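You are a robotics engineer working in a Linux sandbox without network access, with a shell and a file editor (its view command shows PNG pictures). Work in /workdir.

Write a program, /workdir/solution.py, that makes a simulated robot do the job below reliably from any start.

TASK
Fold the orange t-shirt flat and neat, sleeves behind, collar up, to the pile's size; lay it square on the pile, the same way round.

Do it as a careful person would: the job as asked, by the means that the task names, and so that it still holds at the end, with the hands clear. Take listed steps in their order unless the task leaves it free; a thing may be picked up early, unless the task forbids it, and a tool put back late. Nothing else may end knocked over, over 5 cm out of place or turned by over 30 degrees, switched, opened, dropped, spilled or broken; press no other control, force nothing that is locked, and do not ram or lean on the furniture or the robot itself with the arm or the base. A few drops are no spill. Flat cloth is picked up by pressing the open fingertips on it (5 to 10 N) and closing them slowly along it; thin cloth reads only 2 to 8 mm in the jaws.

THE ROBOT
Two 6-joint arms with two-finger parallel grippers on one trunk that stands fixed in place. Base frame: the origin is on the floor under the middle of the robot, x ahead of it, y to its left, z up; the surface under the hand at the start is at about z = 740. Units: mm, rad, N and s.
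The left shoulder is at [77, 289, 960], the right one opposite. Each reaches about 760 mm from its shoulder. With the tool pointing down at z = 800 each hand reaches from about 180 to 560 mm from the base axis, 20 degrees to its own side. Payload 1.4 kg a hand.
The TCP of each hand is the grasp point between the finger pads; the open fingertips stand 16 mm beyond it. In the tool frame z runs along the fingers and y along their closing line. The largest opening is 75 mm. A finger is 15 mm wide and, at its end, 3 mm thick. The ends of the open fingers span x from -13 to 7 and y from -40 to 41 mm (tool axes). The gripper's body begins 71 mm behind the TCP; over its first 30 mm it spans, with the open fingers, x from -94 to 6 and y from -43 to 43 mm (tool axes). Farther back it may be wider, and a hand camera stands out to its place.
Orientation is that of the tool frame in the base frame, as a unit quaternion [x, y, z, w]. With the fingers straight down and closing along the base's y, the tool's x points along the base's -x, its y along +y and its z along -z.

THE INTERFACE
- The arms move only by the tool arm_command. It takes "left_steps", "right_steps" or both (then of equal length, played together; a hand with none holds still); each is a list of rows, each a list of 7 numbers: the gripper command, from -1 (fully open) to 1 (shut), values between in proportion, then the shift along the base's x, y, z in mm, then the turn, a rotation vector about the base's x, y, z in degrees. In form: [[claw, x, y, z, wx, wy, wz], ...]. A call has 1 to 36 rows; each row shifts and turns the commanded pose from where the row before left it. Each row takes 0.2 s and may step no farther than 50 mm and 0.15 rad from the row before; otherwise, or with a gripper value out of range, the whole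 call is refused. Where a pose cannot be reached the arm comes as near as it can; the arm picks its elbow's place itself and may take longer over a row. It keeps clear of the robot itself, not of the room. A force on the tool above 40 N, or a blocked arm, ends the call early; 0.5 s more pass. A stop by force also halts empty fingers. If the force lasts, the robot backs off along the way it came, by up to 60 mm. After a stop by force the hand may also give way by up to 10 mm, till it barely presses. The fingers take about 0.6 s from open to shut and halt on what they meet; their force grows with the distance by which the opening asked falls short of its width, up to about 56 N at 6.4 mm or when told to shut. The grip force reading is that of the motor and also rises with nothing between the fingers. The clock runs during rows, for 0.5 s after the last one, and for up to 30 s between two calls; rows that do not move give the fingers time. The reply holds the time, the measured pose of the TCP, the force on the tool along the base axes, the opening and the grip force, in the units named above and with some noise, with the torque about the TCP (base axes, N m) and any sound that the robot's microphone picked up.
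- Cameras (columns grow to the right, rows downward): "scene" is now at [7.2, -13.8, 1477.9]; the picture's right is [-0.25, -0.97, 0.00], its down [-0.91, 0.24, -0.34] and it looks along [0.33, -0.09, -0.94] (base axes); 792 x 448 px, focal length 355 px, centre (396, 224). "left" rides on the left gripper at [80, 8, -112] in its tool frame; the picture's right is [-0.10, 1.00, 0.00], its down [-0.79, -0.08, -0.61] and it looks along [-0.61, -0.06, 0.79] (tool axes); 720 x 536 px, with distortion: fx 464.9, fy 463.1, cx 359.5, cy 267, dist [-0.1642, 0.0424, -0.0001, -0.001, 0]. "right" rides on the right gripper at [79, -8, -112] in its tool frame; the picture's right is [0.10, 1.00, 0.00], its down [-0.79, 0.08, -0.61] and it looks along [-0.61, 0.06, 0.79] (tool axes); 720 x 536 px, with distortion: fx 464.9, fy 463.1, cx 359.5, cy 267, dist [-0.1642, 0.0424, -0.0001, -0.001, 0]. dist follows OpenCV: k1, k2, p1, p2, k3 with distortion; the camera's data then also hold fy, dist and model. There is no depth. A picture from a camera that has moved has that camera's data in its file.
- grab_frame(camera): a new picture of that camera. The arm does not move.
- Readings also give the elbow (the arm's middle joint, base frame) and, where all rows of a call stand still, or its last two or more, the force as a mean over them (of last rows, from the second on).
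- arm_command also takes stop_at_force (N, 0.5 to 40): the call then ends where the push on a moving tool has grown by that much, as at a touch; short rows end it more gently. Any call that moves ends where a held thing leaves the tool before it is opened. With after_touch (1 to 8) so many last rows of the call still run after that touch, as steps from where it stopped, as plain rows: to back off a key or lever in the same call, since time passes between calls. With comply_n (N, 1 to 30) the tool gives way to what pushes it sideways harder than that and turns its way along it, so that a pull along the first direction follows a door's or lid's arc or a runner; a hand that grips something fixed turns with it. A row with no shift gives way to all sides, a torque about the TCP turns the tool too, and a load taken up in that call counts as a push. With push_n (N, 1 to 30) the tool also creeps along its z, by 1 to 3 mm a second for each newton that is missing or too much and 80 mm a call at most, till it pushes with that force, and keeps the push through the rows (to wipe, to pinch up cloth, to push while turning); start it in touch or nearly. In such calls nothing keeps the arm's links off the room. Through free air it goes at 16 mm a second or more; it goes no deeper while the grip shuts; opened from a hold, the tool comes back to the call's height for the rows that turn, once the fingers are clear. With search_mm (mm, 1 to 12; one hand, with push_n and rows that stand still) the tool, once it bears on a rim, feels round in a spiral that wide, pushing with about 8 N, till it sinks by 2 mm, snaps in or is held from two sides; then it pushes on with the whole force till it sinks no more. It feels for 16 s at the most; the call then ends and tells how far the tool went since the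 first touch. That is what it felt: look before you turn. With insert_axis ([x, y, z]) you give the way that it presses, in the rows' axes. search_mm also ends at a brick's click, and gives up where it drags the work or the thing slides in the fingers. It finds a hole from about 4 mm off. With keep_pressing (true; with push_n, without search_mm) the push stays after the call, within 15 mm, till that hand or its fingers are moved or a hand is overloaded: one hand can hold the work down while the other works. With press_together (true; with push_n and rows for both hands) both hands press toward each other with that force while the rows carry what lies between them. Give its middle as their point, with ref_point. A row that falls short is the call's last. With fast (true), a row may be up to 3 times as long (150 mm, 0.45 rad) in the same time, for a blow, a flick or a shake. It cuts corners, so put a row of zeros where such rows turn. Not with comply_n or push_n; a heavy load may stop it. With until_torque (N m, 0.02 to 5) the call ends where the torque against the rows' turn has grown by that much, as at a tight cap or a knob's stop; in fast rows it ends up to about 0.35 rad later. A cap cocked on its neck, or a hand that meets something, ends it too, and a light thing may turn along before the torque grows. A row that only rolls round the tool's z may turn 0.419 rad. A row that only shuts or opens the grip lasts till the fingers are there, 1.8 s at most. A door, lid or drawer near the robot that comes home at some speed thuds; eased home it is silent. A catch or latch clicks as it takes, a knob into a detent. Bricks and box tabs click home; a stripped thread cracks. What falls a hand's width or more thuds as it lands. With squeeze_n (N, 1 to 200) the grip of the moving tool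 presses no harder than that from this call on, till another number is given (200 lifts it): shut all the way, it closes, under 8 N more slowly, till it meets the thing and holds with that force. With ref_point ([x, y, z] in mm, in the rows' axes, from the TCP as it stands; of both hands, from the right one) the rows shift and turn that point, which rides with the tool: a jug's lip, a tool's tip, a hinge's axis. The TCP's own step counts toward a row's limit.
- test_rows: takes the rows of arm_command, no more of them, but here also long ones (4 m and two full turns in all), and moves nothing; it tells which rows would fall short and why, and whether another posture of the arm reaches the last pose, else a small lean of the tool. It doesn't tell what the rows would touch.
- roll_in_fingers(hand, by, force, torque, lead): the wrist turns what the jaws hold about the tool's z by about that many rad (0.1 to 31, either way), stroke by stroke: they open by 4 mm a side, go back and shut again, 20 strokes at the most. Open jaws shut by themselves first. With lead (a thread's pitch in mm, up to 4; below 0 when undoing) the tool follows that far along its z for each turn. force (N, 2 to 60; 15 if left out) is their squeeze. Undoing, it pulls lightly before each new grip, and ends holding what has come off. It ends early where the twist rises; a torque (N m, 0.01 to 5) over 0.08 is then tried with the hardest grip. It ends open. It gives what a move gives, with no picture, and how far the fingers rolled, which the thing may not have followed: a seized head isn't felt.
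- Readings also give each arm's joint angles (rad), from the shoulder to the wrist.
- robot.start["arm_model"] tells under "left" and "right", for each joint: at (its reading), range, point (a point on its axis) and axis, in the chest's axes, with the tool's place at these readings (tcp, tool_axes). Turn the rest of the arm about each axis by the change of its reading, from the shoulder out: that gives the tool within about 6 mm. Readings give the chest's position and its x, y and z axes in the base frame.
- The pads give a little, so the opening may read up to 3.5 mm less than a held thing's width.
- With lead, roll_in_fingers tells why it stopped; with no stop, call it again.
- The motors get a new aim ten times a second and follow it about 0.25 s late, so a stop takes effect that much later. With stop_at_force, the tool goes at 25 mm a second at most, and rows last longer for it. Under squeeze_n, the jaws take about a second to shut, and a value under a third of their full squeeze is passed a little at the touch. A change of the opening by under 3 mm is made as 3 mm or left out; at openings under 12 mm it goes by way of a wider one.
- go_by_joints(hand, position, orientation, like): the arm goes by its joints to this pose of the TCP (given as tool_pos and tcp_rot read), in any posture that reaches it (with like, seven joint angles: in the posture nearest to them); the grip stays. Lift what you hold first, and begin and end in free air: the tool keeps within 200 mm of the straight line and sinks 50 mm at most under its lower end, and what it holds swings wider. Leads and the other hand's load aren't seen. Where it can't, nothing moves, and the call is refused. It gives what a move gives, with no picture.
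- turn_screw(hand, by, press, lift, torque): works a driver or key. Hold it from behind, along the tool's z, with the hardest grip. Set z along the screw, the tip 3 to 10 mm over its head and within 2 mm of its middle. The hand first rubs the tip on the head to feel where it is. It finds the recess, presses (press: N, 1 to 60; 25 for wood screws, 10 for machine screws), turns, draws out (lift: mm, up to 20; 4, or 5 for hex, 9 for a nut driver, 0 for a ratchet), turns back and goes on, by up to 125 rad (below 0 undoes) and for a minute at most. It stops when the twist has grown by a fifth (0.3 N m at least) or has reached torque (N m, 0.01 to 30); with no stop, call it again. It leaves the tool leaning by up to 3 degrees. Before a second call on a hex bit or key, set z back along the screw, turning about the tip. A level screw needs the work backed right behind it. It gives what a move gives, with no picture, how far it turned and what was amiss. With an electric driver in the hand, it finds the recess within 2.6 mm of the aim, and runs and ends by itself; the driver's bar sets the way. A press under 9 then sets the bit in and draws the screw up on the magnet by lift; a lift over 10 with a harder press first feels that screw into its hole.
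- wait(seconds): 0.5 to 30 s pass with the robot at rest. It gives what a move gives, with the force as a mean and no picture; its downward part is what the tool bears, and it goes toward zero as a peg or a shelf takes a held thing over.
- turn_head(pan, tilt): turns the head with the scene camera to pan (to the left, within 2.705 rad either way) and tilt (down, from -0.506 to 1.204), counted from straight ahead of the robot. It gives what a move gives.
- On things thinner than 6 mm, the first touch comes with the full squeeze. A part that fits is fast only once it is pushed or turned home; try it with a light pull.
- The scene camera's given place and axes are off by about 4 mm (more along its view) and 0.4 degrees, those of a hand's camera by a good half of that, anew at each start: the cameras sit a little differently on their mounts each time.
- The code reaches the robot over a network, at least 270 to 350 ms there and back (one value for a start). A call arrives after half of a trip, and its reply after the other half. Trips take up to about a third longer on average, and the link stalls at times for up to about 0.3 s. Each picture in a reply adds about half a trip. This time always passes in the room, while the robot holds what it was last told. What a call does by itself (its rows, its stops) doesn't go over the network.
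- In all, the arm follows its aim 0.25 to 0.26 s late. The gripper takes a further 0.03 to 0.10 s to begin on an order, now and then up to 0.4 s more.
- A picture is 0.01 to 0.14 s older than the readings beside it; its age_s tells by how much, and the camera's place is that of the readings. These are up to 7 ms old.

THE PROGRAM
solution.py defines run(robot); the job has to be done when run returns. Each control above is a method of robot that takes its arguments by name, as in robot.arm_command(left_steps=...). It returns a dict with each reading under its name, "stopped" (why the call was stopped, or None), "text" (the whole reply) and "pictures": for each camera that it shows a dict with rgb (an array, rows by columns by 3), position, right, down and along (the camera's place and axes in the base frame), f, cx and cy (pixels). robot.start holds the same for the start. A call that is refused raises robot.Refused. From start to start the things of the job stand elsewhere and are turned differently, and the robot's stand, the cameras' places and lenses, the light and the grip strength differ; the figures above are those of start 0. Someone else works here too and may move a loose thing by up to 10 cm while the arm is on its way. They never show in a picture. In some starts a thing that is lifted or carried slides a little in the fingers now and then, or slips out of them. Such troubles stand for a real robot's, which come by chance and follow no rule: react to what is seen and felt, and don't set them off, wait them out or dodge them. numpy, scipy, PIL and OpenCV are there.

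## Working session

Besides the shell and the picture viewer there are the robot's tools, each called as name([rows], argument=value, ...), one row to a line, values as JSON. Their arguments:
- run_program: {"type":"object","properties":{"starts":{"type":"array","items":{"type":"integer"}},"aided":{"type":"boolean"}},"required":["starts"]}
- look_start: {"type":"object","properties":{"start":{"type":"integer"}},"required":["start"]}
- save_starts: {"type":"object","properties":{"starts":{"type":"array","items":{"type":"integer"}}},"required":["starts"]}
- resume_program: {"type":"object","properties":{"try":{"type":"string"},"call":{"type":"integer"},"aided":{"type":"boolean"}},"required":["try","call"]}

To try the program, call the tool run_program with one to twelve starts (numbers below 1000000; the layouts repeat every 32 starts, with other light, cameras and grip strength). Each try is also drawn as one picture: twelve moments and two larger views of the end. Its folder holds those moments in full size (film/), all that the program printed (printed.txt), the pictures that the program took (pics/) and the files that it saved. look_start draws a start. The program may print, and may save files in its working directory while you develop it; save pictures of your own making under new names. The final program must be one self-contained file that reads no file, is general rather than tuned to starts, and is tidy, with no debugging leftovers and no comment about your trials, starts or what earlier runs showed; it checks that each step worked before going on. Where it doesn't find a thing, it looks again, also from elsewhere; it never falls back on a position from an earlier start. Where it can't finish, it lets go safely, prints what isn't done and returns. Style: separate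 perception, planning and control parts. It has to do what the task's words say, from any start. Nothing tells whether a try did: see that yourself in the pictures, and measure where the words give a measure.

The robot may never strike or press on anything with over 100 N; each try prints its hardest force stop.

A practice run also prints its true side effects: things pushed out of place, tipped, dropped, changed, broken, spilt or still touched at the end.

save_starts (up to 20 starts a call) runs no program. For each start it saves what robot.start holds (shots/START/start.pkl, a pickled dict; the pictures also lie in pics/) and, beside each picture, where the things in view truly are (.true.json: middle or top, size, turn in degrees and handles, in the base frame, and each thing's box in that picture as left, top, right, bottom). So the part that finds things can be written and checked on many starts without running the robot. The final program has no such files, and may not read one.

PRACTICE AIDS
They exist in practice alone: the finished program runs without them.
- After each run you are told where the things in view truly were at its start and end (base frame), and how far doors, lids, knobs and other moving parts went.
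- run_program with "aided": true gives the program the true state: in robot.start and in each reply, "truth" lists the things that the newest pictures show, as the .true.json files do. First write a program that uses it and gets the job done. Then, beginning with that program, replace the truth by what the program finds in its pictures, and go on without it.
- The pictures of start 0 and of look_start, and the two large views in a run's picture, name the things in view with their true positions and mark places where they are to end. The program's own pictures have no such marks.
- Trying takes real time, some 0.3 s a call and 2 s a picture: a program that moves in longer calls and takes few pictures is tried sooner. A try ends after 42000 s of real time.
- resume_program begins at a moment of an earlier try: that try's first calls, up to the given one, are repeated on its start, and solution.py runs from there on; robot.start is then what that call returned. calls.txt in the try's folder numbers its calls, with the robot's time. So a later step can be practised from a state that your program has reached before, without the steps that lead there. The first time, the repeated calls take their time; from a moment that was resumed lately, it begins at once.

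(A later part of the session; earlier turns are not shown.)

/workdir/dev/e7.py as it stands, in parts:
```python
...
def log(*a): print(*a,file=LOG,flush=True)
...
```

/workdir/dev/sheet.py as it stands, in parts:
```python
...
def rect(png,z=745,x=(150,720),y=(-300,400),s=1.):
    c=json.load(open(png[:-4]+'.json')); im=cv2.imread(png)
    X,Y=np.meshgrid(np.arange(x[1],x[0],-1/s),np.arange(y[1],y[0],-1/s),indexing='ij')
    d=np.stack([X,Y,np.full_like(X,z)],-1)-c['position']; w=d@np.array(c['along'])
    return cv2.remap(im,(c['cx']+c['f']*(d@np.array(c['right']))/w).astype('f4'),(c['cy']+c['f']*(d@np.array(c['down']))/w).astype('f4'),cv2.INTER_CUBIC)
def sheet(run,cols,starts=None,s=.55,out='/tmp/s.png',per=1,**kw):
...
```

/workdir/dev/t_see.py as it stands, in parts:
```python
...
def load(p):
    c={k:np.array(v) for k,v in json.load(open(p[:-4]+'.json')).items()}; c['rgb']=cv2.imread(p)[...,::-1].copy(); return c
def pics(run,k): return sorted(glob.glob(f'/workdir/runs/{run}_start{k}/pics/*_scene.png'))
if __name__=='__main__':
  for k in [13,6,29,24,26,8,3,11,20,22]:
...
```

run_program(starts=[29,24,13,6,22,11,3,4,8,25,1,19], aided=true)

```text
start 29: the program ran to its end; ended at 115 s after 47 calls; force stops 0; side effects: none; picture: runs/010_start29/film.png
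truly, at the start (base frame, mm): orange t-shirt middle [436.0, 47.0, 742.0], its own corners (two of the hem, then the upper outer ends) [[200.0, 207.0, 742.0], [210.0, -126.0, 742.0], [558.0, -202.0, 743.0], [544.0, 303.0, 743.0]], the middle of its top edge [639.0, 53.0, 742.0], 100% lying open; folded blue t-shirt middle [373.0, -344.0, 771.0], turned -98.0 degrees; folded white t-shirt middle [371.0, -346.0, 750.0], turned -101.0 degrees
truly, at the end (base frame, mm): orange t-shirt middle [372.0, -323.0, 789.0], its own corners (two of the hem, then the upper outer ends) [[493.0, -243.0, 745.0], [419.0, -454.0, 778.0], [437.0, -319.0, 793.0], [435.0, -322.0, 787.0]], the middle of its top edge [485.0, -336.0, 783.0], 33% lying open; folded blue t-shirt middle [373.0, -344.0, 771.0], turned -98.0 degrees; folded white t-shirt middle [371.0, -346.0, 750.0], turned -101.0 degrees
truly, parts that move: washing machine start button slides from 0 (shut) to 2 (open) mm: -0 at the start, -0 to -0 on the way, -0 at the end

start 24: the program ran to its end; ended at 118 s after 47 calls; force stops 0; side effects: none; picture: runs/010_start24/film.png
truly, at the start (base frame, mm): orange t-shirt middle [471.0, 95.0, 742.0], its own corners (two of the hem, then the upper outer ends) [[231.0, 249.0, 742.0], [249.0, -84.0, 742.0], [599.0, -151.0, 743.0], [572.0, 353.0, 743.0]], the middle of its top edge [674.0, 106.0, 742.0], 100% lying open; folded blue t-shirt middle [413.0, -346.0, 771.0], turned -94.0 degrees; folded white t-shirt middle [411.0, -346.0, 750.0], turned -97.0 degrees
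truly, at the end (base frame, mm): orange t-shirt middle [419.0, -342.0, 794.0], its own corners (two of the hem, then the upper outer ends) [[534.0, -324.0, 773.0], [465.0, -411.0, 784.0], [487.0, -376.0, 788.0], [473.0, -374.0, 792.0]], the middle of its top edge [519.0, -342.0, 785.0], 29% lying open; folded blue t-shirt middle [411.0, -362.0, 771.0], turned -96.0 degrees; folded white t-shirt middle [410.0, -355.0, 750.0], turned -98.0 degrees

start 13: the program ran to its end; ended at 119 s after 49 calls; force stops 1, the hardest at 45 N; side effects: none; picture: runs/010_start13/film.png
truly, at the start (base frame, mm): orange t-shirt middle [438.0, -16.0, 742.0], its own corners (two of the hem, then the upper outer ends) [[211.0, 156.0, 742.0], [203.0, -177.0, 742.0], [547.0, -271.0, 743.0], [559.0, 233.0, 743.0]], the middle of its top edge [641.0, -21.0, 742.0], 100% lying open; folded blue t-shirt middle [293.0, -383.0, 771.0], turned -85.0 degrees; folded white t-shirt middle [294.0, -377.0, 750.0], turned -88.0 degrees
truly, at the end (base frame, mm): orange t-shirt middle [336.0, -378.0, 789.0], its own corners (two of the hem, then the upper outer ends) [[395.0, -401.0, 748.0], [374.0, -433.0, 750.0], [409.0, -399.0, 750.0], [404.0, -314.0, 741.0]], the middle of its top edge [439.0, -384.0, 779.0], 28% lying open; folded blue t-shirt middle [242.0, -389.0, 771.0], turned -89.0 degrees; folded white t-shirt middle [264.0, -383.0, 750.0], turned -91.0 degrees
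truly, parts that move: washing machine start button slides from 0 (shut) to 2 (open) mm: -0 at the start, -0 to -0 on the way, -0 at the end

start 6: the program ran to its end; ended at 93 s after 39 calls; force stops 0; side effects: sport tee is still touched; picture: runs/010_start6/film.png
truly, at the start (base frame, mm): orange t-shirt middle [462.0, 21.0, 742.0], its own corners (two of the hem, then the upper outer ends) [[221.0, 173.0, 742.0], [241.0, -159.0, 742.0], [592.0, -224.0, 743.0], [561.0, 280.0, 743.0]], the middle of its top edge [665.0, 33.0, 742.0], 100% lying open; folded blue t-shirt middle [299.0, -353.0, 771.0], turned -94.0 degrees; folded white t-shirt middle [297.0, -354.0, 750.0], turned -96.0 degrees
truly, at the end (base frame, mm): orange t-shirt middle [425.0, 8.0, 747.0], its own corners (two of the hem, then the upper outer ends) [[224.0, -98.0, 742.0], [268.0, -153.0, 742.0], [492.0, 117.0, 745.0], [560.0, 12.0, 741.0]], the middle of its top edge [573.0, 131.0, 742.0], 49% lying open; folded blue t-shirt middle [299.0, -353.0, 771.0], turned -94.0 degrees; folded white t-shirt middle [297.0, -354.0, 750.0], turned -96.0 degrees
truly, parts that move: washing machine start button slides from 0 (shut) to 2 (open) mm: -0 at the start, -0 to -0 on the way, -0 at the end
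unfinished: half grip

start 22: the program ran to its end; ended at 130 s after 52 calls; force stops 0; side effects: none; picture: runs/010_start22/film.png
truly, at the start (base frame, mm): orange t-shirt middle [449.0, 69.0, 742.0], its own corners (two of the hem, then the upper outer ends) [[246.0, 269.0, 742.0], [195.0, -60.0, 742.0], [524.0, -198.0, 743.0], [601.0, 301.0, 743.0]], the middle of its top edge [650.0, 38.0, 742.0], 100% lying open; folded blue t-shirt middle [321.0, -323.0, 771.0], turned -84.0 degrees; folded white t-shirt middle [321.0, -316.0, 750.0], turned -87.0 degrees
truly, at the end (base frame, mm): orange t-shirt middle [310.0, -339.0, 798.0], its own corners (two of the hem, then the upper outer ends) [[417.0, -279.0, 783.0], [425.0, -339.0, 783.0], [389.0, -375.0, 798.0], [374.0, -300.0, 806.0]], the middle of its top edge [394.0, -364.0, 803.0], 28% lying open; folded blue t-shirt middle [321.0, -323.0, 771.0], turned -84.0 degrees; folded white t-shirt middle [321.0, -316.0, 750.0], turned -87.0 degrees

start 11: the program ran to its end; ended at 129 s after 52 calls; force stops 1, the hardest at 40 N; side effects: none; picture: runs/010_start11/film.png
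truly, at the start (base frame, mm): orange t-shirt middle [578.0, 107.0, 742.0], its own corners (two of the hem, then the upper outer ends) [[324.0, 236.0, 742.0], [374.0, -93.0, 742.0], [730.0, -125.0, 743.0], [654.0, 373.0, 743.0]], the middle of its top edge [779.0, 137.0, 742.0], 100% lying open; folded blue t-shirt middle [503.0, -341.0, 771.0], turned -77.0 degrees; folded white t-shirt middle [502.0, -332.0, 750.0], turned -80.0 degrees
truly, at the end (base frame, mm): orange t-shirt middle [505.0, -343.0, 800.0], its own corners (two of the hem, then the upper outer ends) [[580.0, -306.0, 783.0], [585.0, -377.0, 791.0], [599.0, -371.0, 804.0], [602.0, -286.0, 790.0]], the middle of its top edge [591.0, -329.0, 816.0], 26% lying open; folded blue t-shirt middle [503.0, -341.0, 771.0], turned -77.0 degrees; folded white t-shirt middle [502.0, -332.0, 750.0], turned -80.0 degrees

start 3: the program ran to its end; ended at 115 s after 47 calls; force stops 0; side effects: none; picture: runs/010_start3/film.png
truly, at the start (base frame, mm): orange t-shirt middle [537.0, 82.0, 742.0], its own corners (two of the hem, then the upper outer ends) [[313.0, 257.0, 742.0], [299.0, -75.0, 742.0], [642.0, -175.0, 743.0], [662.0, 329.0, 743.0]], the middle of its top edge [740.0, 73.0, 742.0], 100% lying open; folded blue t-shirt middle [407.0, -243.0, 771.0], turned -99.0 degrees; folded white t-shirt middle [405.0, -245.0, 750.0], turned -101.0 degrees
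truly, at the end (base frame, mm): orange t-shirt middle [404.0, -186.0, 778.0], its own corners (two of the hem, then the upper outer ends) [[461.0, -36.0, 748.0], [454.0, -170.0, 763.0], [464.0, -284.0, 783.0], [464.0, -72.0, 751.0]], the middle of its top edge [502.0, -227.0, 783.0], 35% lying open; folded blue t-shirt middle [407.0, -267.0, 771.0], turned -93.0 degrees; folded white t-shirt middle [404.0, -263.0, 750.0], turned -97.0 degrees

start 4: the program ran to its end; ended at 103 s after 43 calls; force stops 0; side effects: none; picture: runs/010_start4/film.png
truly, at the start (base frame, mm): orange t-shirt middle [424.0, 20.0, 742.0], its own corners (two of the hem, then the upper outer ends) [[199.0, 194.0, 742.0], [187.0, -139.0, 742.0], [530.0, -237.0, 743.0], [548.0, 268.0, 743.0]], the middle of its top edge [627.0, 12.0, 742.0], 100% lying open; folded blue t-shirt middle [435.0, -399.0, 771.0], turned -93.0 degrees; folded white t-shirt middle [433.0, -399.0, 750.0], turned -95.0 degrees
truly, at the end (base frame, mm): orange t-shirt middle [374.0, -144.0, 752.0], its own corners (two of the hem, then the upper outer ends) [[240.0, -100.0, 752.0], [446.0, -135.0, 742.0], [473.0, -48.0, 741.0], [324.0, -70.0, 741.0]], the middle of its top edge [355.0, -9.0, 742.0], 42% lying open; folded blue t-shirt middle [442.0, -383.0, 771.0], turned -91.0 degrees; folded white t-shirt middle [440.0, -381.0, 750.0], turned -93.0 degrees
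truly, parts that move: washing machine start button slides from 0 (shut) to 2 (open) mm: -0 at the start, -0 to -0 on the way, -0 at the end
unfinished: edge grip

start 8: the program ran to its end; ended at 119 s after 50 calls; force stops 0; side effects: none; picture: runs/010_start8/film.png
truly, at the start (base frame, mm): orange t-shirt middle [496.0, -72.0, 742.0], its own corners (two of the hem, then the upper outer ends) [[284.0, 119.0, 742.0], [248.0, -212.0, 742.0], [582.0, -335.0, 743.0], [638.0, 166.0, 743.0]], the middle of its top edge [698.0, -94.0, 742.0], 100% lying open; folded blue t-shirt middle [443.0, -500.0, 771.0], turned -113.0 degrees; folded white t-shirt middle [441.0, -492.0, 750.0], turned -116.0 degrees
truly, at the end (base frame, mm): orange t-shirt middle [453.0, -499.0, 795.0], its own corners (two of the hem, then the upper outer ends) [[502.0, -497.0, 783.0], [518.0, -551.0, 791.0], [547.0, -604.0, 744.0], [546.0, -462.0, 787.0]], the middle of its top edge [546.0, -551.0, 793.0], 31% lying open; folded blue t-shirt middle [443.0, -500.0, 771.0], turned -113.0 degrees; folded white t-shirt middle [441.0, -492.0, 750.0], turned -116.0 degrees
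truly, parts that move: washing machine start button slides from 0 (shut) to 2 (open) mm: -0 at the start, -0 to -0 on the way, -0 at the end

start 25: the program ran to its end; ended at 109 s after 44 calls; force stops 0; side effects: none; picture: runs/010_start25/film.png
truly, at the start (base frame, mm): orange t-shirt middle [434.0, 24.0, 742.0], its own corners (two of the hem, then the upper outer ends) [[230.0, 223.0, 742.0], [180.0, -106.0, 742.0], [510.0, -243.0, 743.0], [585.0, 256.0, 743.0]], the middle of its top edge [635.0, -7.0, 742.0], 100% lying open; folded blue t-shirt middle [324.0, -404.0, 771.0], turned -107.0 degrees; folded white t-shirt middle [322.0, -400.0, 750.0], turned -109.0 degrees
truly, at the end (base frame, mm): orange t-shirt middle [380.0, -414.0, 782.0], its own corners (two of the hem, then the upper outer ends) [[431.0, -428.0, 765.0], [399.0, -471.0, 764.0], [402.0, -503.0, 741.0], [434.0, -323.0, 741.0]], the middle of its top edge [500.0, -465.0, 784.0], 34% lying open; folded blue t-shirt middle [269.0, -393.0, 771.0], turned -109.0 degrees; folded white t-shirt middle [292.0, -393.0, 750.0], turned -111.0 degrees

start 1: the program ran to its end; ended at 106 s after 42 calls; force stops 0; side effects: none; picture: runs/010_start1/film.png
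truly, at the start (base frame, mm): orange t-shirt middle [482.0, 81.0, 742.0], its own corners (two of the hem, then the upper outer ends) [[282.0, 284.0, 742.0], [226.0, -45.0, 742.0], [553.0, -187.0, 743.0], [637.0, 310.0, 743.0]], the middle of its top edge [682.0, 47.0, 742.0], 100% lying open; folded blue t-shirt middle [368.0, -380.0, 771.0], turned -91.0 degrees; folded white t-shirt middle [366.0, -378.0, 750.0], turned -94.0 degrees
truly, at the end (base frame, mm): orange t-shirt middle [374.0, -311.0, 780.0], its own corners (two of the hem, then the upper outer ends) [[389.0, -165.0, 743.0], [384.0, -281.0, 747.0], [395.0, -454.0, 783.0], [439.0, -242.0, 761.0]], the middle of its top edge [470.0, -318.0, 782.0], 34% lying open; folded blue t-shirt middle [368.0, -393.0, 771.0], turned -91.0 degrees; folded white t-shirt middle [366.0, -387.0, 750.0], turned -94.0 degrees

start 19: the program ran to its end; ended at 106 s after 44 calls; force stops 0; side effects: none; picture: runs/010_start19/film.png
truly, at the start (base frame, mm): orange t-shirt middle [404.0, 3.0, 742.0], its own corners (two of the hem, then the upper outer ends) [[172.0, 168.0, 742.0], [173.0, -165.0, 742.0], [520.0, -249.0, 743.0], [518.0, 256.0, 743.0]], the middle of its top edge [607.0, 4.0, 742.0], 100% lying open; folded blue t-shirt middle [302.0, -484.0, 771.0], turned -81.0 degrees; folded white t-shirt middle [302.0, -475.0, 750.0], turned -84.0 degrees
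truly, at the end (base frame, mm): orange t-shirt middle [329.0, -474.0, 795.0], its own corners (two of the hem, then the upper outer ends) [[422.0, -489.0, 758.0], [392.0, -562.0, 788.0], [414.0, -550.0, 759.0], [422.0, -391.0, 741.0]], the middle of its top edge [403.0, -411.0, 771.0], 27% lying open; folded blue t-shirt middle [285.0, -488.0, 771.0], turned -81.0 degrees; folded white t-shirt middle [292.0, -478.0, 750.0], turned -84.0 degrees
```

```bash
cd /workdir/dev; python -c "
from sheet import *
sheet('010',[4,5,6,7,8,9,-2,-1],[29,24,13,22,11,6,3],s=.42,x=(150,720),y=(-520,290),out='/tmp/s.png')
"; for k in 29 24 13 6 22 11 3 4 8 25 1 19; do echo -n "$k: "; grep -E '^(calibration|true offset|foldA|oblong)' ../runs/010_start$k/log.txt | sed 's/array//g; s/np.float64//g; s/, 740.//g' | tr -d '()' | tr -s ' ' | tr '\n' '|'; echo; done
```

```text
29: calibration []|true offset [12. 3. 0.]|foldA [ 382. -187. 740.] 89.5 1.0 [101. 106.]|oblong [ 382., -189., 740.], 89.8, [442., 193., -3., 9.]|oblong [ 220., -114., 740.], 33.1, [445., 191., -3., 8.]|oblong [278., -30.], -3.3, [230., 232., 28., 18.]|
24: calibration []|true offset [-7. -2. 0.]|foldA [ 390. -177. 740.] 89.3 1.0 [103. 92.]|oblong [ 398., -182., 740.], 87.8, [439., 168., 0., 9.]|oblong [221., -98.], 31.1, [439., 165., -0., 9.]|oblong [316., -15.], -8.9, [220., 206., 28., 16.]|
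13: calibration [[-16., -17.]]|true offset [-1. 4. 0.]|foldA [ 385. -198. 740.] 89.2 0.86 [108. 102.]|oblong [ 379., -204., 740.], 89.0, [431., 194., -7., 13.]|oblong [ 228., -113., 740.], 31.8, [438., 191., -7., 18.]|oblong [ 266., -115., 740.], 29.8, [245., 226., 23., 16.]|
6: calibration [[-9., 2.]]|true offset [-16. 1. 0.]|foldA [ 368. -197. 740.] 86.2 1.0 [85. 85.]|oblong [ 377., -197., 740.], 84.0, [431., 174., -2., 12.]|oblong [ 239., -117., 740.], 34.8, [431., 172., -3., 10.]|
22: calibration [[-22., -6.]]|true offset [-0. 7. 0.]|foldA [ 419. -148. 740.] 95.9 0.7 [104. 100.]|oblong [ 407., -164., 740.], 93.9, [430., 199., -4., 6.]|oblong [219., -81.], 28.2, [432., 190., -0., 4.]|oblong [283., -79.], 31.5, [227., 243., 23., 14.]|
11: calibration []|true offset [14. 4. 0.]|foldA [ 394. -164. 740.] 85.2 1.0 [97. 98.]|oblong [ 396., -167., 740.], 85.7, [441., 172., -2., 11.]|oblong [ 259., -109., 740.], 36.2, [439., 170., -3., 10.]|oblong [289., -99.], 25.5, [227., 205., 28., 17.]|
3: calibration []|true offset [1. 8. 0.]|foldA [392. -85. 740.] 89.9 0.86 [100. 94.]|oblong [391., -93.], 89.1, [433., 190., -3., 10.]|oblong [203., -30.], 30.4, [463., 185., 0., 25.]|oblong [307., 69.], -4.4, [243., 233., 23., 17.]|
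4: calibration [[-6., 9.]]|true offset [-10. 12. 0.]|foldA [ 376. -198. 740.] 86.3 0.81 [102. 96.]|oblong [ 374., -215., 740.], 85.7, [439., 192., -2., 16.]|oblong [ 345., -260., 740.], 75.2, [269., 252., 9., 20.]|
8: calibration [[-18., -14.]]|true offset [-4. 6. 0.]|foldA [ 396. -185. 740.] 91.6 0.76 [113. 95.]|oblong [ 385., -202., 740.], 89.0, [436., 202., -2., 11.]|oblong [ 363., -240., 740.], 80.1, [263., 294., 21., 10.]|
25: calibration []|true offset [-9. 2. 0.]|foldA [ 409. -185. 740.] 95.6 0.59 [104. 102.]|oblong [ 403., -201., 740.], 94.5, [428., 191., -4., 9.]|oblong [ 412., -235., 740.], 94.4, [240., 261., 22., 14.]|
1: calibration []|true offset [8. 2. 0.]|foldA [ 377. -185. 740.] 87.6 1.0 [100. 101.]|oblong [ 376., -191., 740.], 85.6, [438., 182., -3., 17.]|oblong [256., -35.], 2.0, [243., 254., 26., 26.]|
19: calibration [[ 6., 11.]]|true offset [-3. 5. 0.]|foldA [ 356. -210. 740.] 85.0 0.95 [91. 87.]|oblong [ 365., -219., 740.], 83.1, [438., 176., -3., 6.]|oblong [ 266., -209., 740.], 16.2, [232., 242., 31., 24.]|
```

View /tmp/s.png

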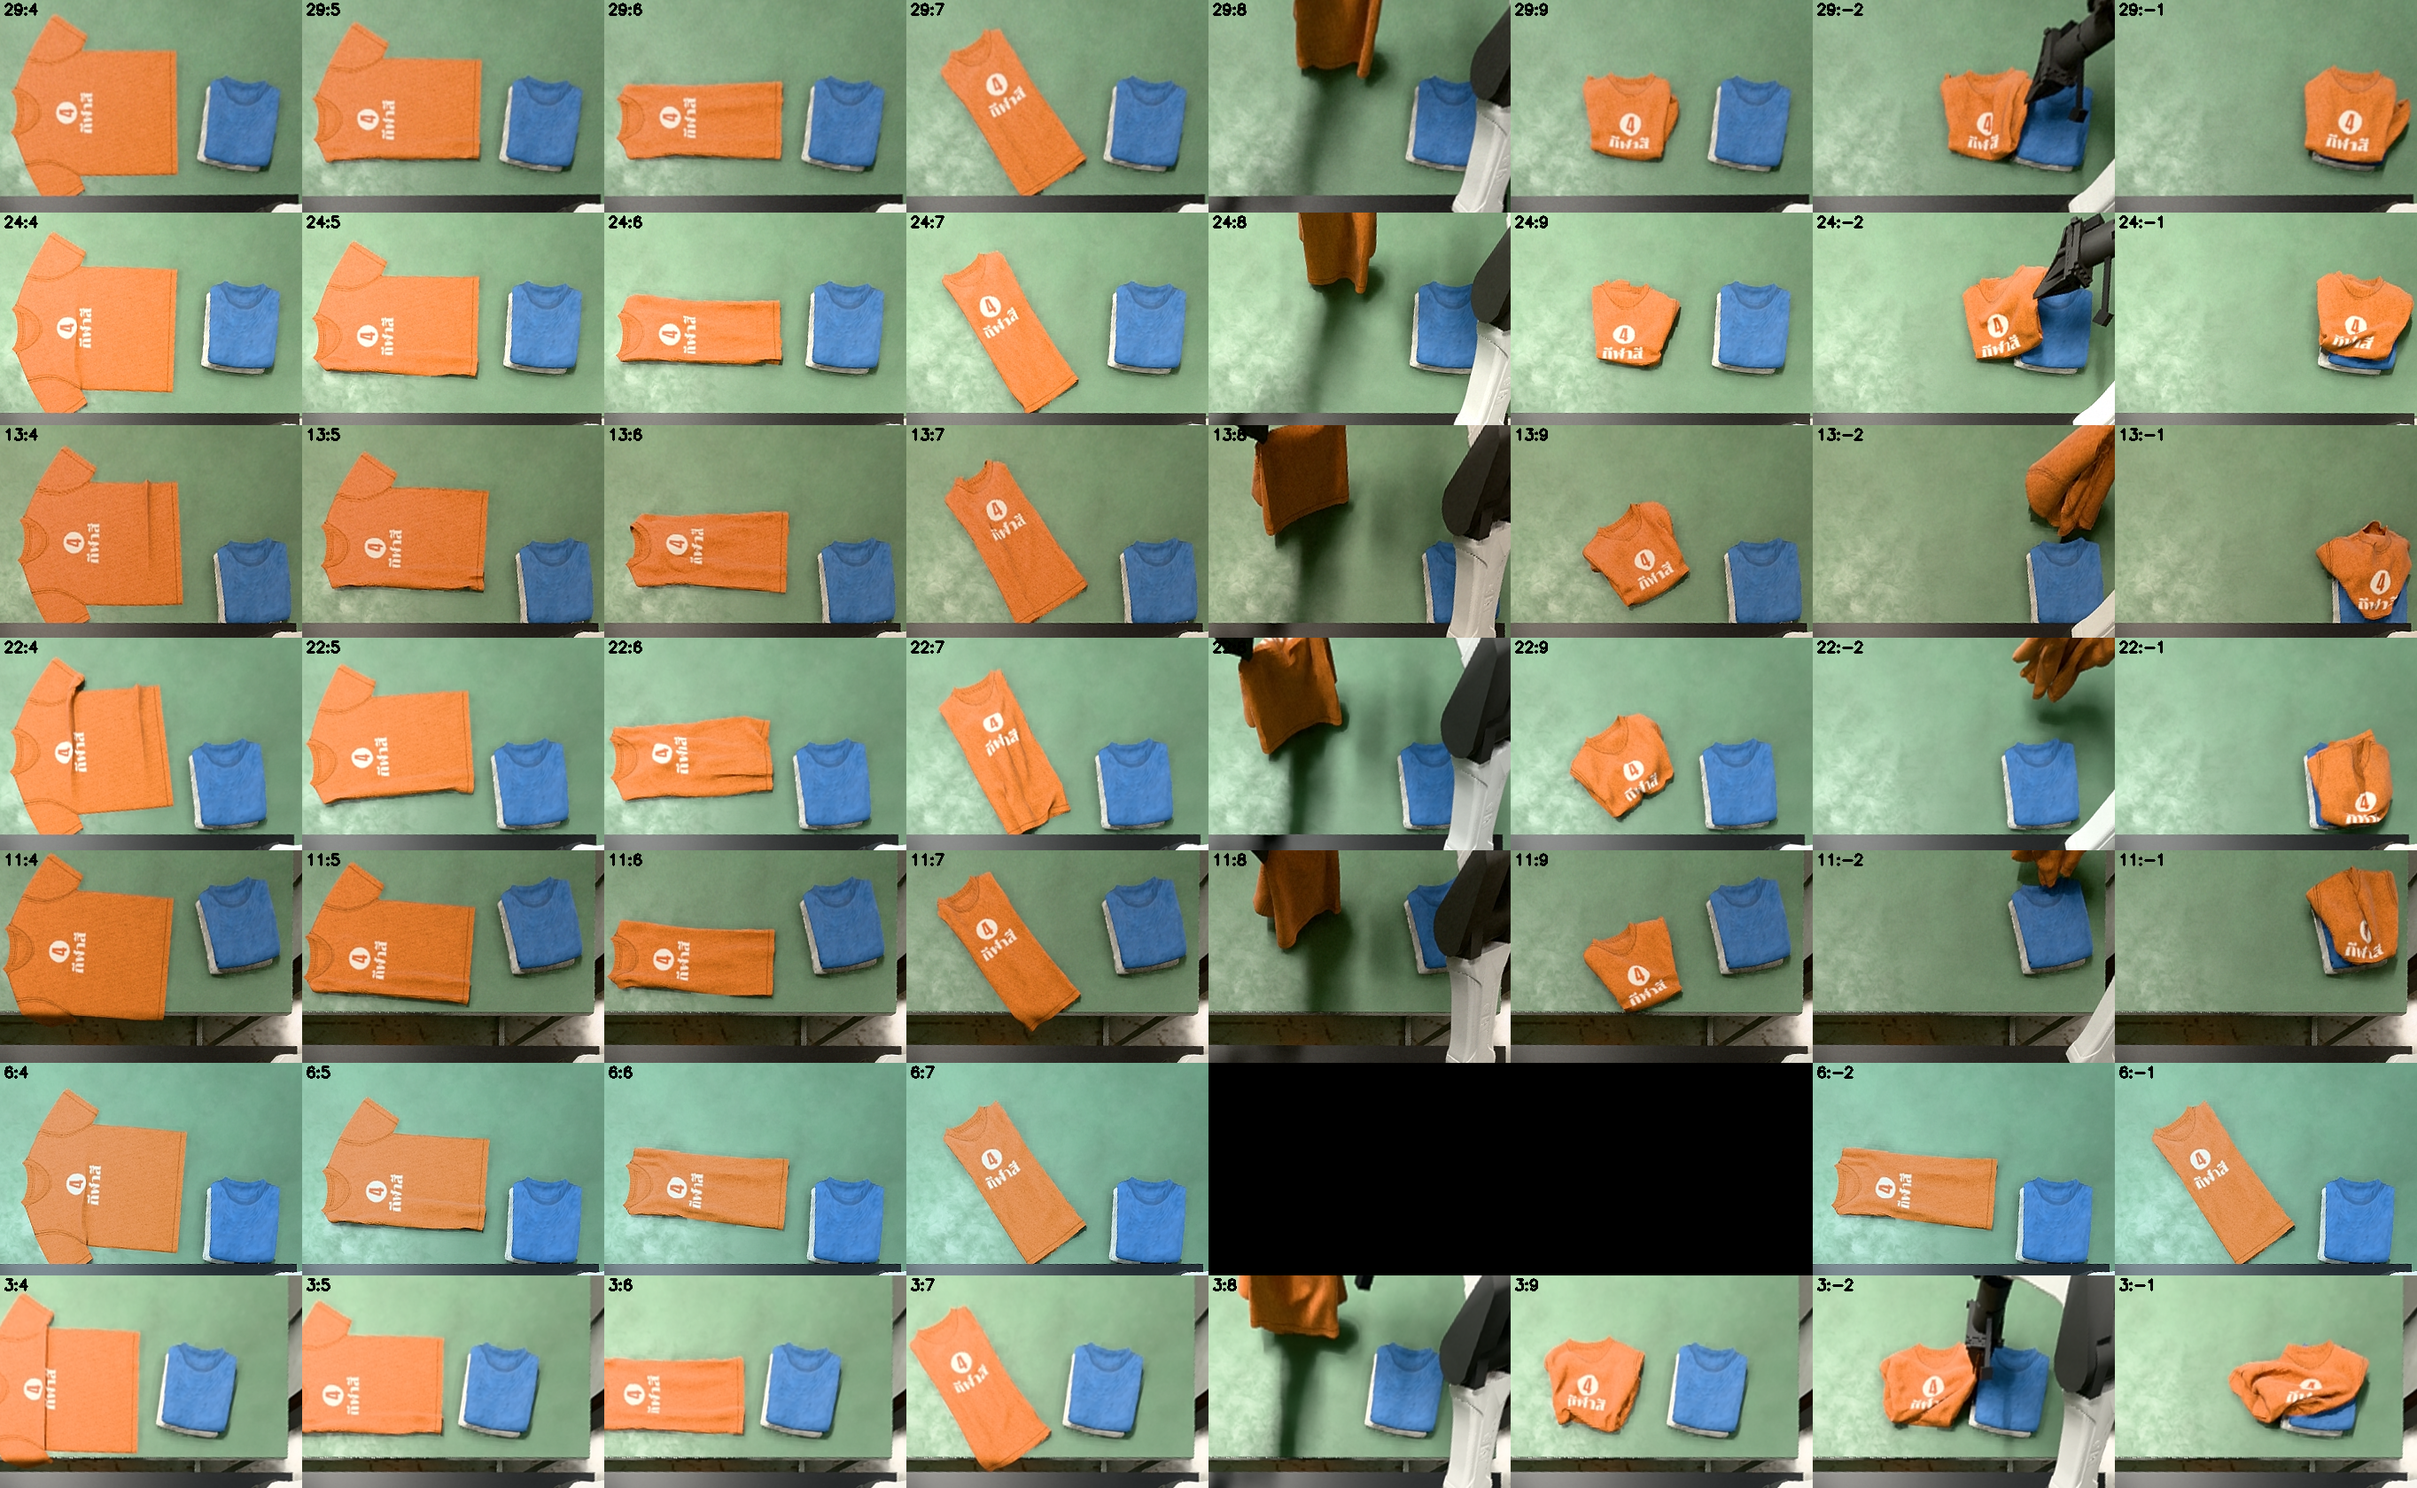

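```bash
cd /workdir/dev; python - <<'E'
from t_see import *
from sheet import rect
def crop(p,c3,size=380,px=380):
    c=load(p); dd=np.array(c3)-c['position']; w=dd@c['along']; u=c['cx']+c['f']*(dd@c['right'])/w; v=c['cy']+c['f']*(dd@c['down'])/w; s=px/(c['f']*size/w)
    return cv2.warpAffine(c['rgb'][...,::-1].copy(),np.array([[s,0,px/2-s*u],[0,s,px/2-s*v]]),(px,px),flags=cv2.INTER_CUBIC)
def centres(run,k):
    L=open(f'/workdir/runs/{run}_start{k}/log.txt').read()
    return {int(n):eval(c) for n,c in re.findall(r"snap scene (\d+) \[\{'centre': (\[[^\]]*\])",L)}
if __name__=='__main__':
  rows=[]
  for k,cols in [(29,(8,9,11,12)),(24,(8,9,11,12)),(11,(8,9,11,12)),(4,(7,8)),(25,(7,8)),(1,(7,8))]:
    P=pics('010',k); C=centres('010',k)
    r=[crop(P[c],C[c]) for c in cols]
    for im,c in zip(r,cols): cv2.putText(im,f'{k}:{c}',(4,20),0,.7,(255,255,255),2)
    rows.append(np.hstack(r))
  cv2.imwrite('/tmp/s.png',np.hstack([np.vstack(rows[:3]),np.vstack(rows[3:])]))
E
grep -v '^snap\|TEXT' ../runs/010_start29/log.txt | sed -n '8,60p' | grep 'pinch\|half\|slide\|carry' | cut -c1-215;  grep -h 'TEXT.*\(leant\|stopped\|reach\)' ../runs/010_*/log.txt | cut -c1-200
```

```text
[34s t=11.8] hover<slide(12)  | l [518. 203. 772.] e[ 6.  2. 12.] r[-1. -1. -0.] F[1. 0. 3.] w0.0 g37.6 | r [264. -64. 765.] e[2. 1. 5.] r[ 1. -0. -0.] F[ 0. -1.  3.] w0.0 g36.2
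[148s t=15.9] slide<turn_shirt(16)  | l [251. 119. 742.] e[11. -4.  9.] r[-1. -1.  0.] F[3. 2. 4.] w0.0 g37.7 | r [ 513. -121.  741.] e[ 0. -3. 18.] r[-0. -0. -1.] F[-13.  -4.   6.] w0.0 g36.1
[191s t=17.6] slide<turn_shirt(4)  | l [238. 126. 833.] e[-2.  3. -2.] r[ 0.  1. -0.] F[ 0.  1. -3.] w0.0 g38.0 | r [ 513. -121.  826.] e[ 0. -2. -9.] r[-0.  1. -1.] F[13.  5. -2.] w0.0 g36.2
[204s t=22.6] park<slide(20)  | l [283. 490. 900.] e[ 3. -0.  0.] r[ 0.  1. -0.] F[5. 2. 1.] w0.0 g37.4 | r [ 215. -488.  948.] e[ 0.  2. -2.] r[-0.  0. -0.] F[-2.  5. -5.] w0.0 g36.0
[295s t=29.8] pinch<grip(12)  | l [314. 183. 742.] e[-3. -0. 15.] r[0. 0. 0.] F[-6. -0. 12.] w3.4 g22.7 | r [ 314. -137.  739.] e[-4. -0. 14.] r[-1.  0. -0.] F[-6. -1. 12.] w3.4 g37.2
[660s t=48.2] pinch<grip(13)  | l [481. 178. 744.] e[30. -3. 28.] r[ 0. -6.  0.] F[ 4. -0.  9.] w3.4 g17.9 | r [ 470. -136.  739.] e[19.  1. 24.] r[ 0. -3.  0.] F[4. 1. 9.] w3.4 g34.4
[949s t=63.6] hover<slide(12)  | l [377. 156. 767.] e[ 4. -1.  7.] r[-1. -1. -0.] F[1. 1. 2.] w0.0 g39.2 | r [ 384. -101.  766.] e[2. 2. 6.] r[ 1. -0. -1.] F[-1. -2.  3.] w74.9 g0.1
[1093s t=67.5] slide<turn_back(15)  | l [516.  74. 748.] e[ 4.  8. 27.] r[ 1. -1.  1.] F[-10.   7.   8.] w0.0 g38.7 | r [290. -66. 743.] e[ 5. -5. 13.] r[-0. -0.  0.] F[-0. -3.  8.] w74.9 g0.0
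[1152s t=69.2] slide<turn_back(4)  | l [514.  70. 832.] e[ 2.  4. -3.] r[0. 0. 1.] F[12. -6.  0.] w0.0 g38.9 | r [284. -66. 828.] e[-1. -5. -7.] r[-1.  0.  0.] F[ 1.  0. -3.] w74.9 g0.0
[1160s t=72.3] park<slide(11)  | l [281. 492. 900.] e[ 1.  2. -0.] r[-0.  0. -0.] F[-1. -2. -2.] w0.0 g38.9 | r [ 213. -490.  949.] e[-2. -0. -1.] r[-0.  0.  0.] F[-0.  3. -1.] w74.9 g0.1
[1353s t=81.6] pinch<grip(13)  | l [389.  50. 754.] e[ 32. -20.  31.] r[-5. -6. -0.] F[ 0.  1. 10.] w4.6 g52.1 | r [450. -55. 747.] e[ 7.  1. 29.] r[ 1. -1. -1.] F[-1. -2. 11.] w4.2 g51.5
[1472s t=85.1] half<rest(13)  | l [562.  16. 980.] e[-2.  1. -0.] r[0. 0. 1.] F[-11.   4.  -6.] w4.6 g51.6 | r [ 542. -132.  973.] e[-4.  4. -7.] r[0. 1. 1.] F[-4.  0. -3.] w4.2 g52.2
[1594s t=89.3] half<rest(14)  | l [316.  42. 762.] e[10. -4.  5.] r[-1. -1. -0.] F[ 4. -1.  0.] w4.2 g51.5 | r [ 293. -102.  758.] e[5. 3. 1.] r[ 0. -1.  1.] F[5. 1. 0.] w4.2 g52.6
[1647s t=91.6] release<half(7)  | l [305.  68. 851.] e[-4.  2. -6.] r[1. 1. 0.] F[-0. -1. -3.] w34.2 g0.1 | r [ 284. -126.  852.] e[-2. -2. -5.] r[-1.  0. -0.] F[-1.  1. -4.] w34.2 g0.1
[1657s t=95.2] park<half(13)  | l [281. 491. 896.] e[ 1.  1. -4.] r[-0.  0. -0.] F[ 3.  0. -0.] w34.2 g0.0 | r [ 216. -488.  949.] e[ 1.  2. -1.] r[-0. -0.  1.] F[-2.  2. -2.] w34.2 g0.0
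[1751s t=103.3] pinch<grip(12)  | l [281. 491. 896.] e[ 1.  1. -4.] r[-0.  0. -0.] F[ 2.  1. -1.] w34.2 g0.1 | r [ 392. -128.  746.] e[ 8.  2. 18.] r[ 2. -1. -1.] F[-2. -4.  9.] w3.0 g51.6
[1818s t=106.0] carry_side<rest(9)  | l [281. 491. 896.] e[ 1.  1. -4.] r[-0.  0. -0.] F[ 3.  0. -0.] w34.2 g0.0 | r [ 381. -243.  846.] e[ 2.  1. -4.] r[-0.  0.  0.] F[ 5.  1. -1.] w3.0 g51.9
[1912s t=109.8] carry_side<rest(11)  | l [281. 491. 896.] e[ 1.  1. -4.] r[-0.  0. -0.] F[ 1.  0. -1.] w34.2 g0.0 | r [ 356. -448.  804.] e[2. 6. 4.] r[ 1. -0.  0.] F[-6.  7.  0.] w3.0 g52.0
[1948s t=112.1] release<carry_side(7)  | l [280. 492. 896.] e[ 0.  2. -4.] r[-0.  0. -0.] F[ 2.  1. -1.] w34.2 g0.1 | r [ 352. -469.  892.] e[ 1.  4. -8.] r[ 1.  0. -0.] F[-1.  2. -2.] w50.2 g0.0
[1953s t=114.6] park<carry_side(8)  | l [280. 492. 896.] e[ 0.  2. -4.] r[-0.  0. -0.] F[ 3. -1. -1.] w34.2 g0.1 | r [ 218. -489.  949.] e[ 3.  1. -1.] r[ 0.  0. -0.] F[-1.  1. -2.] w50.2 g0.1
   TEXT ['stops so far: 1, the hardest at 40 N', 'stopped in row 12 (left hand): the force on the tool passed its limit at 40 N (the readings are from after the stop); the commanded pose is now the me
   TEXT ['stops so far: 1, the hardest at 45 N', 'stopped in row 4 (right hand): the force on the tool passed its limit at 45 N (the readings are from after the stop); the commanded pose is now the me
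```

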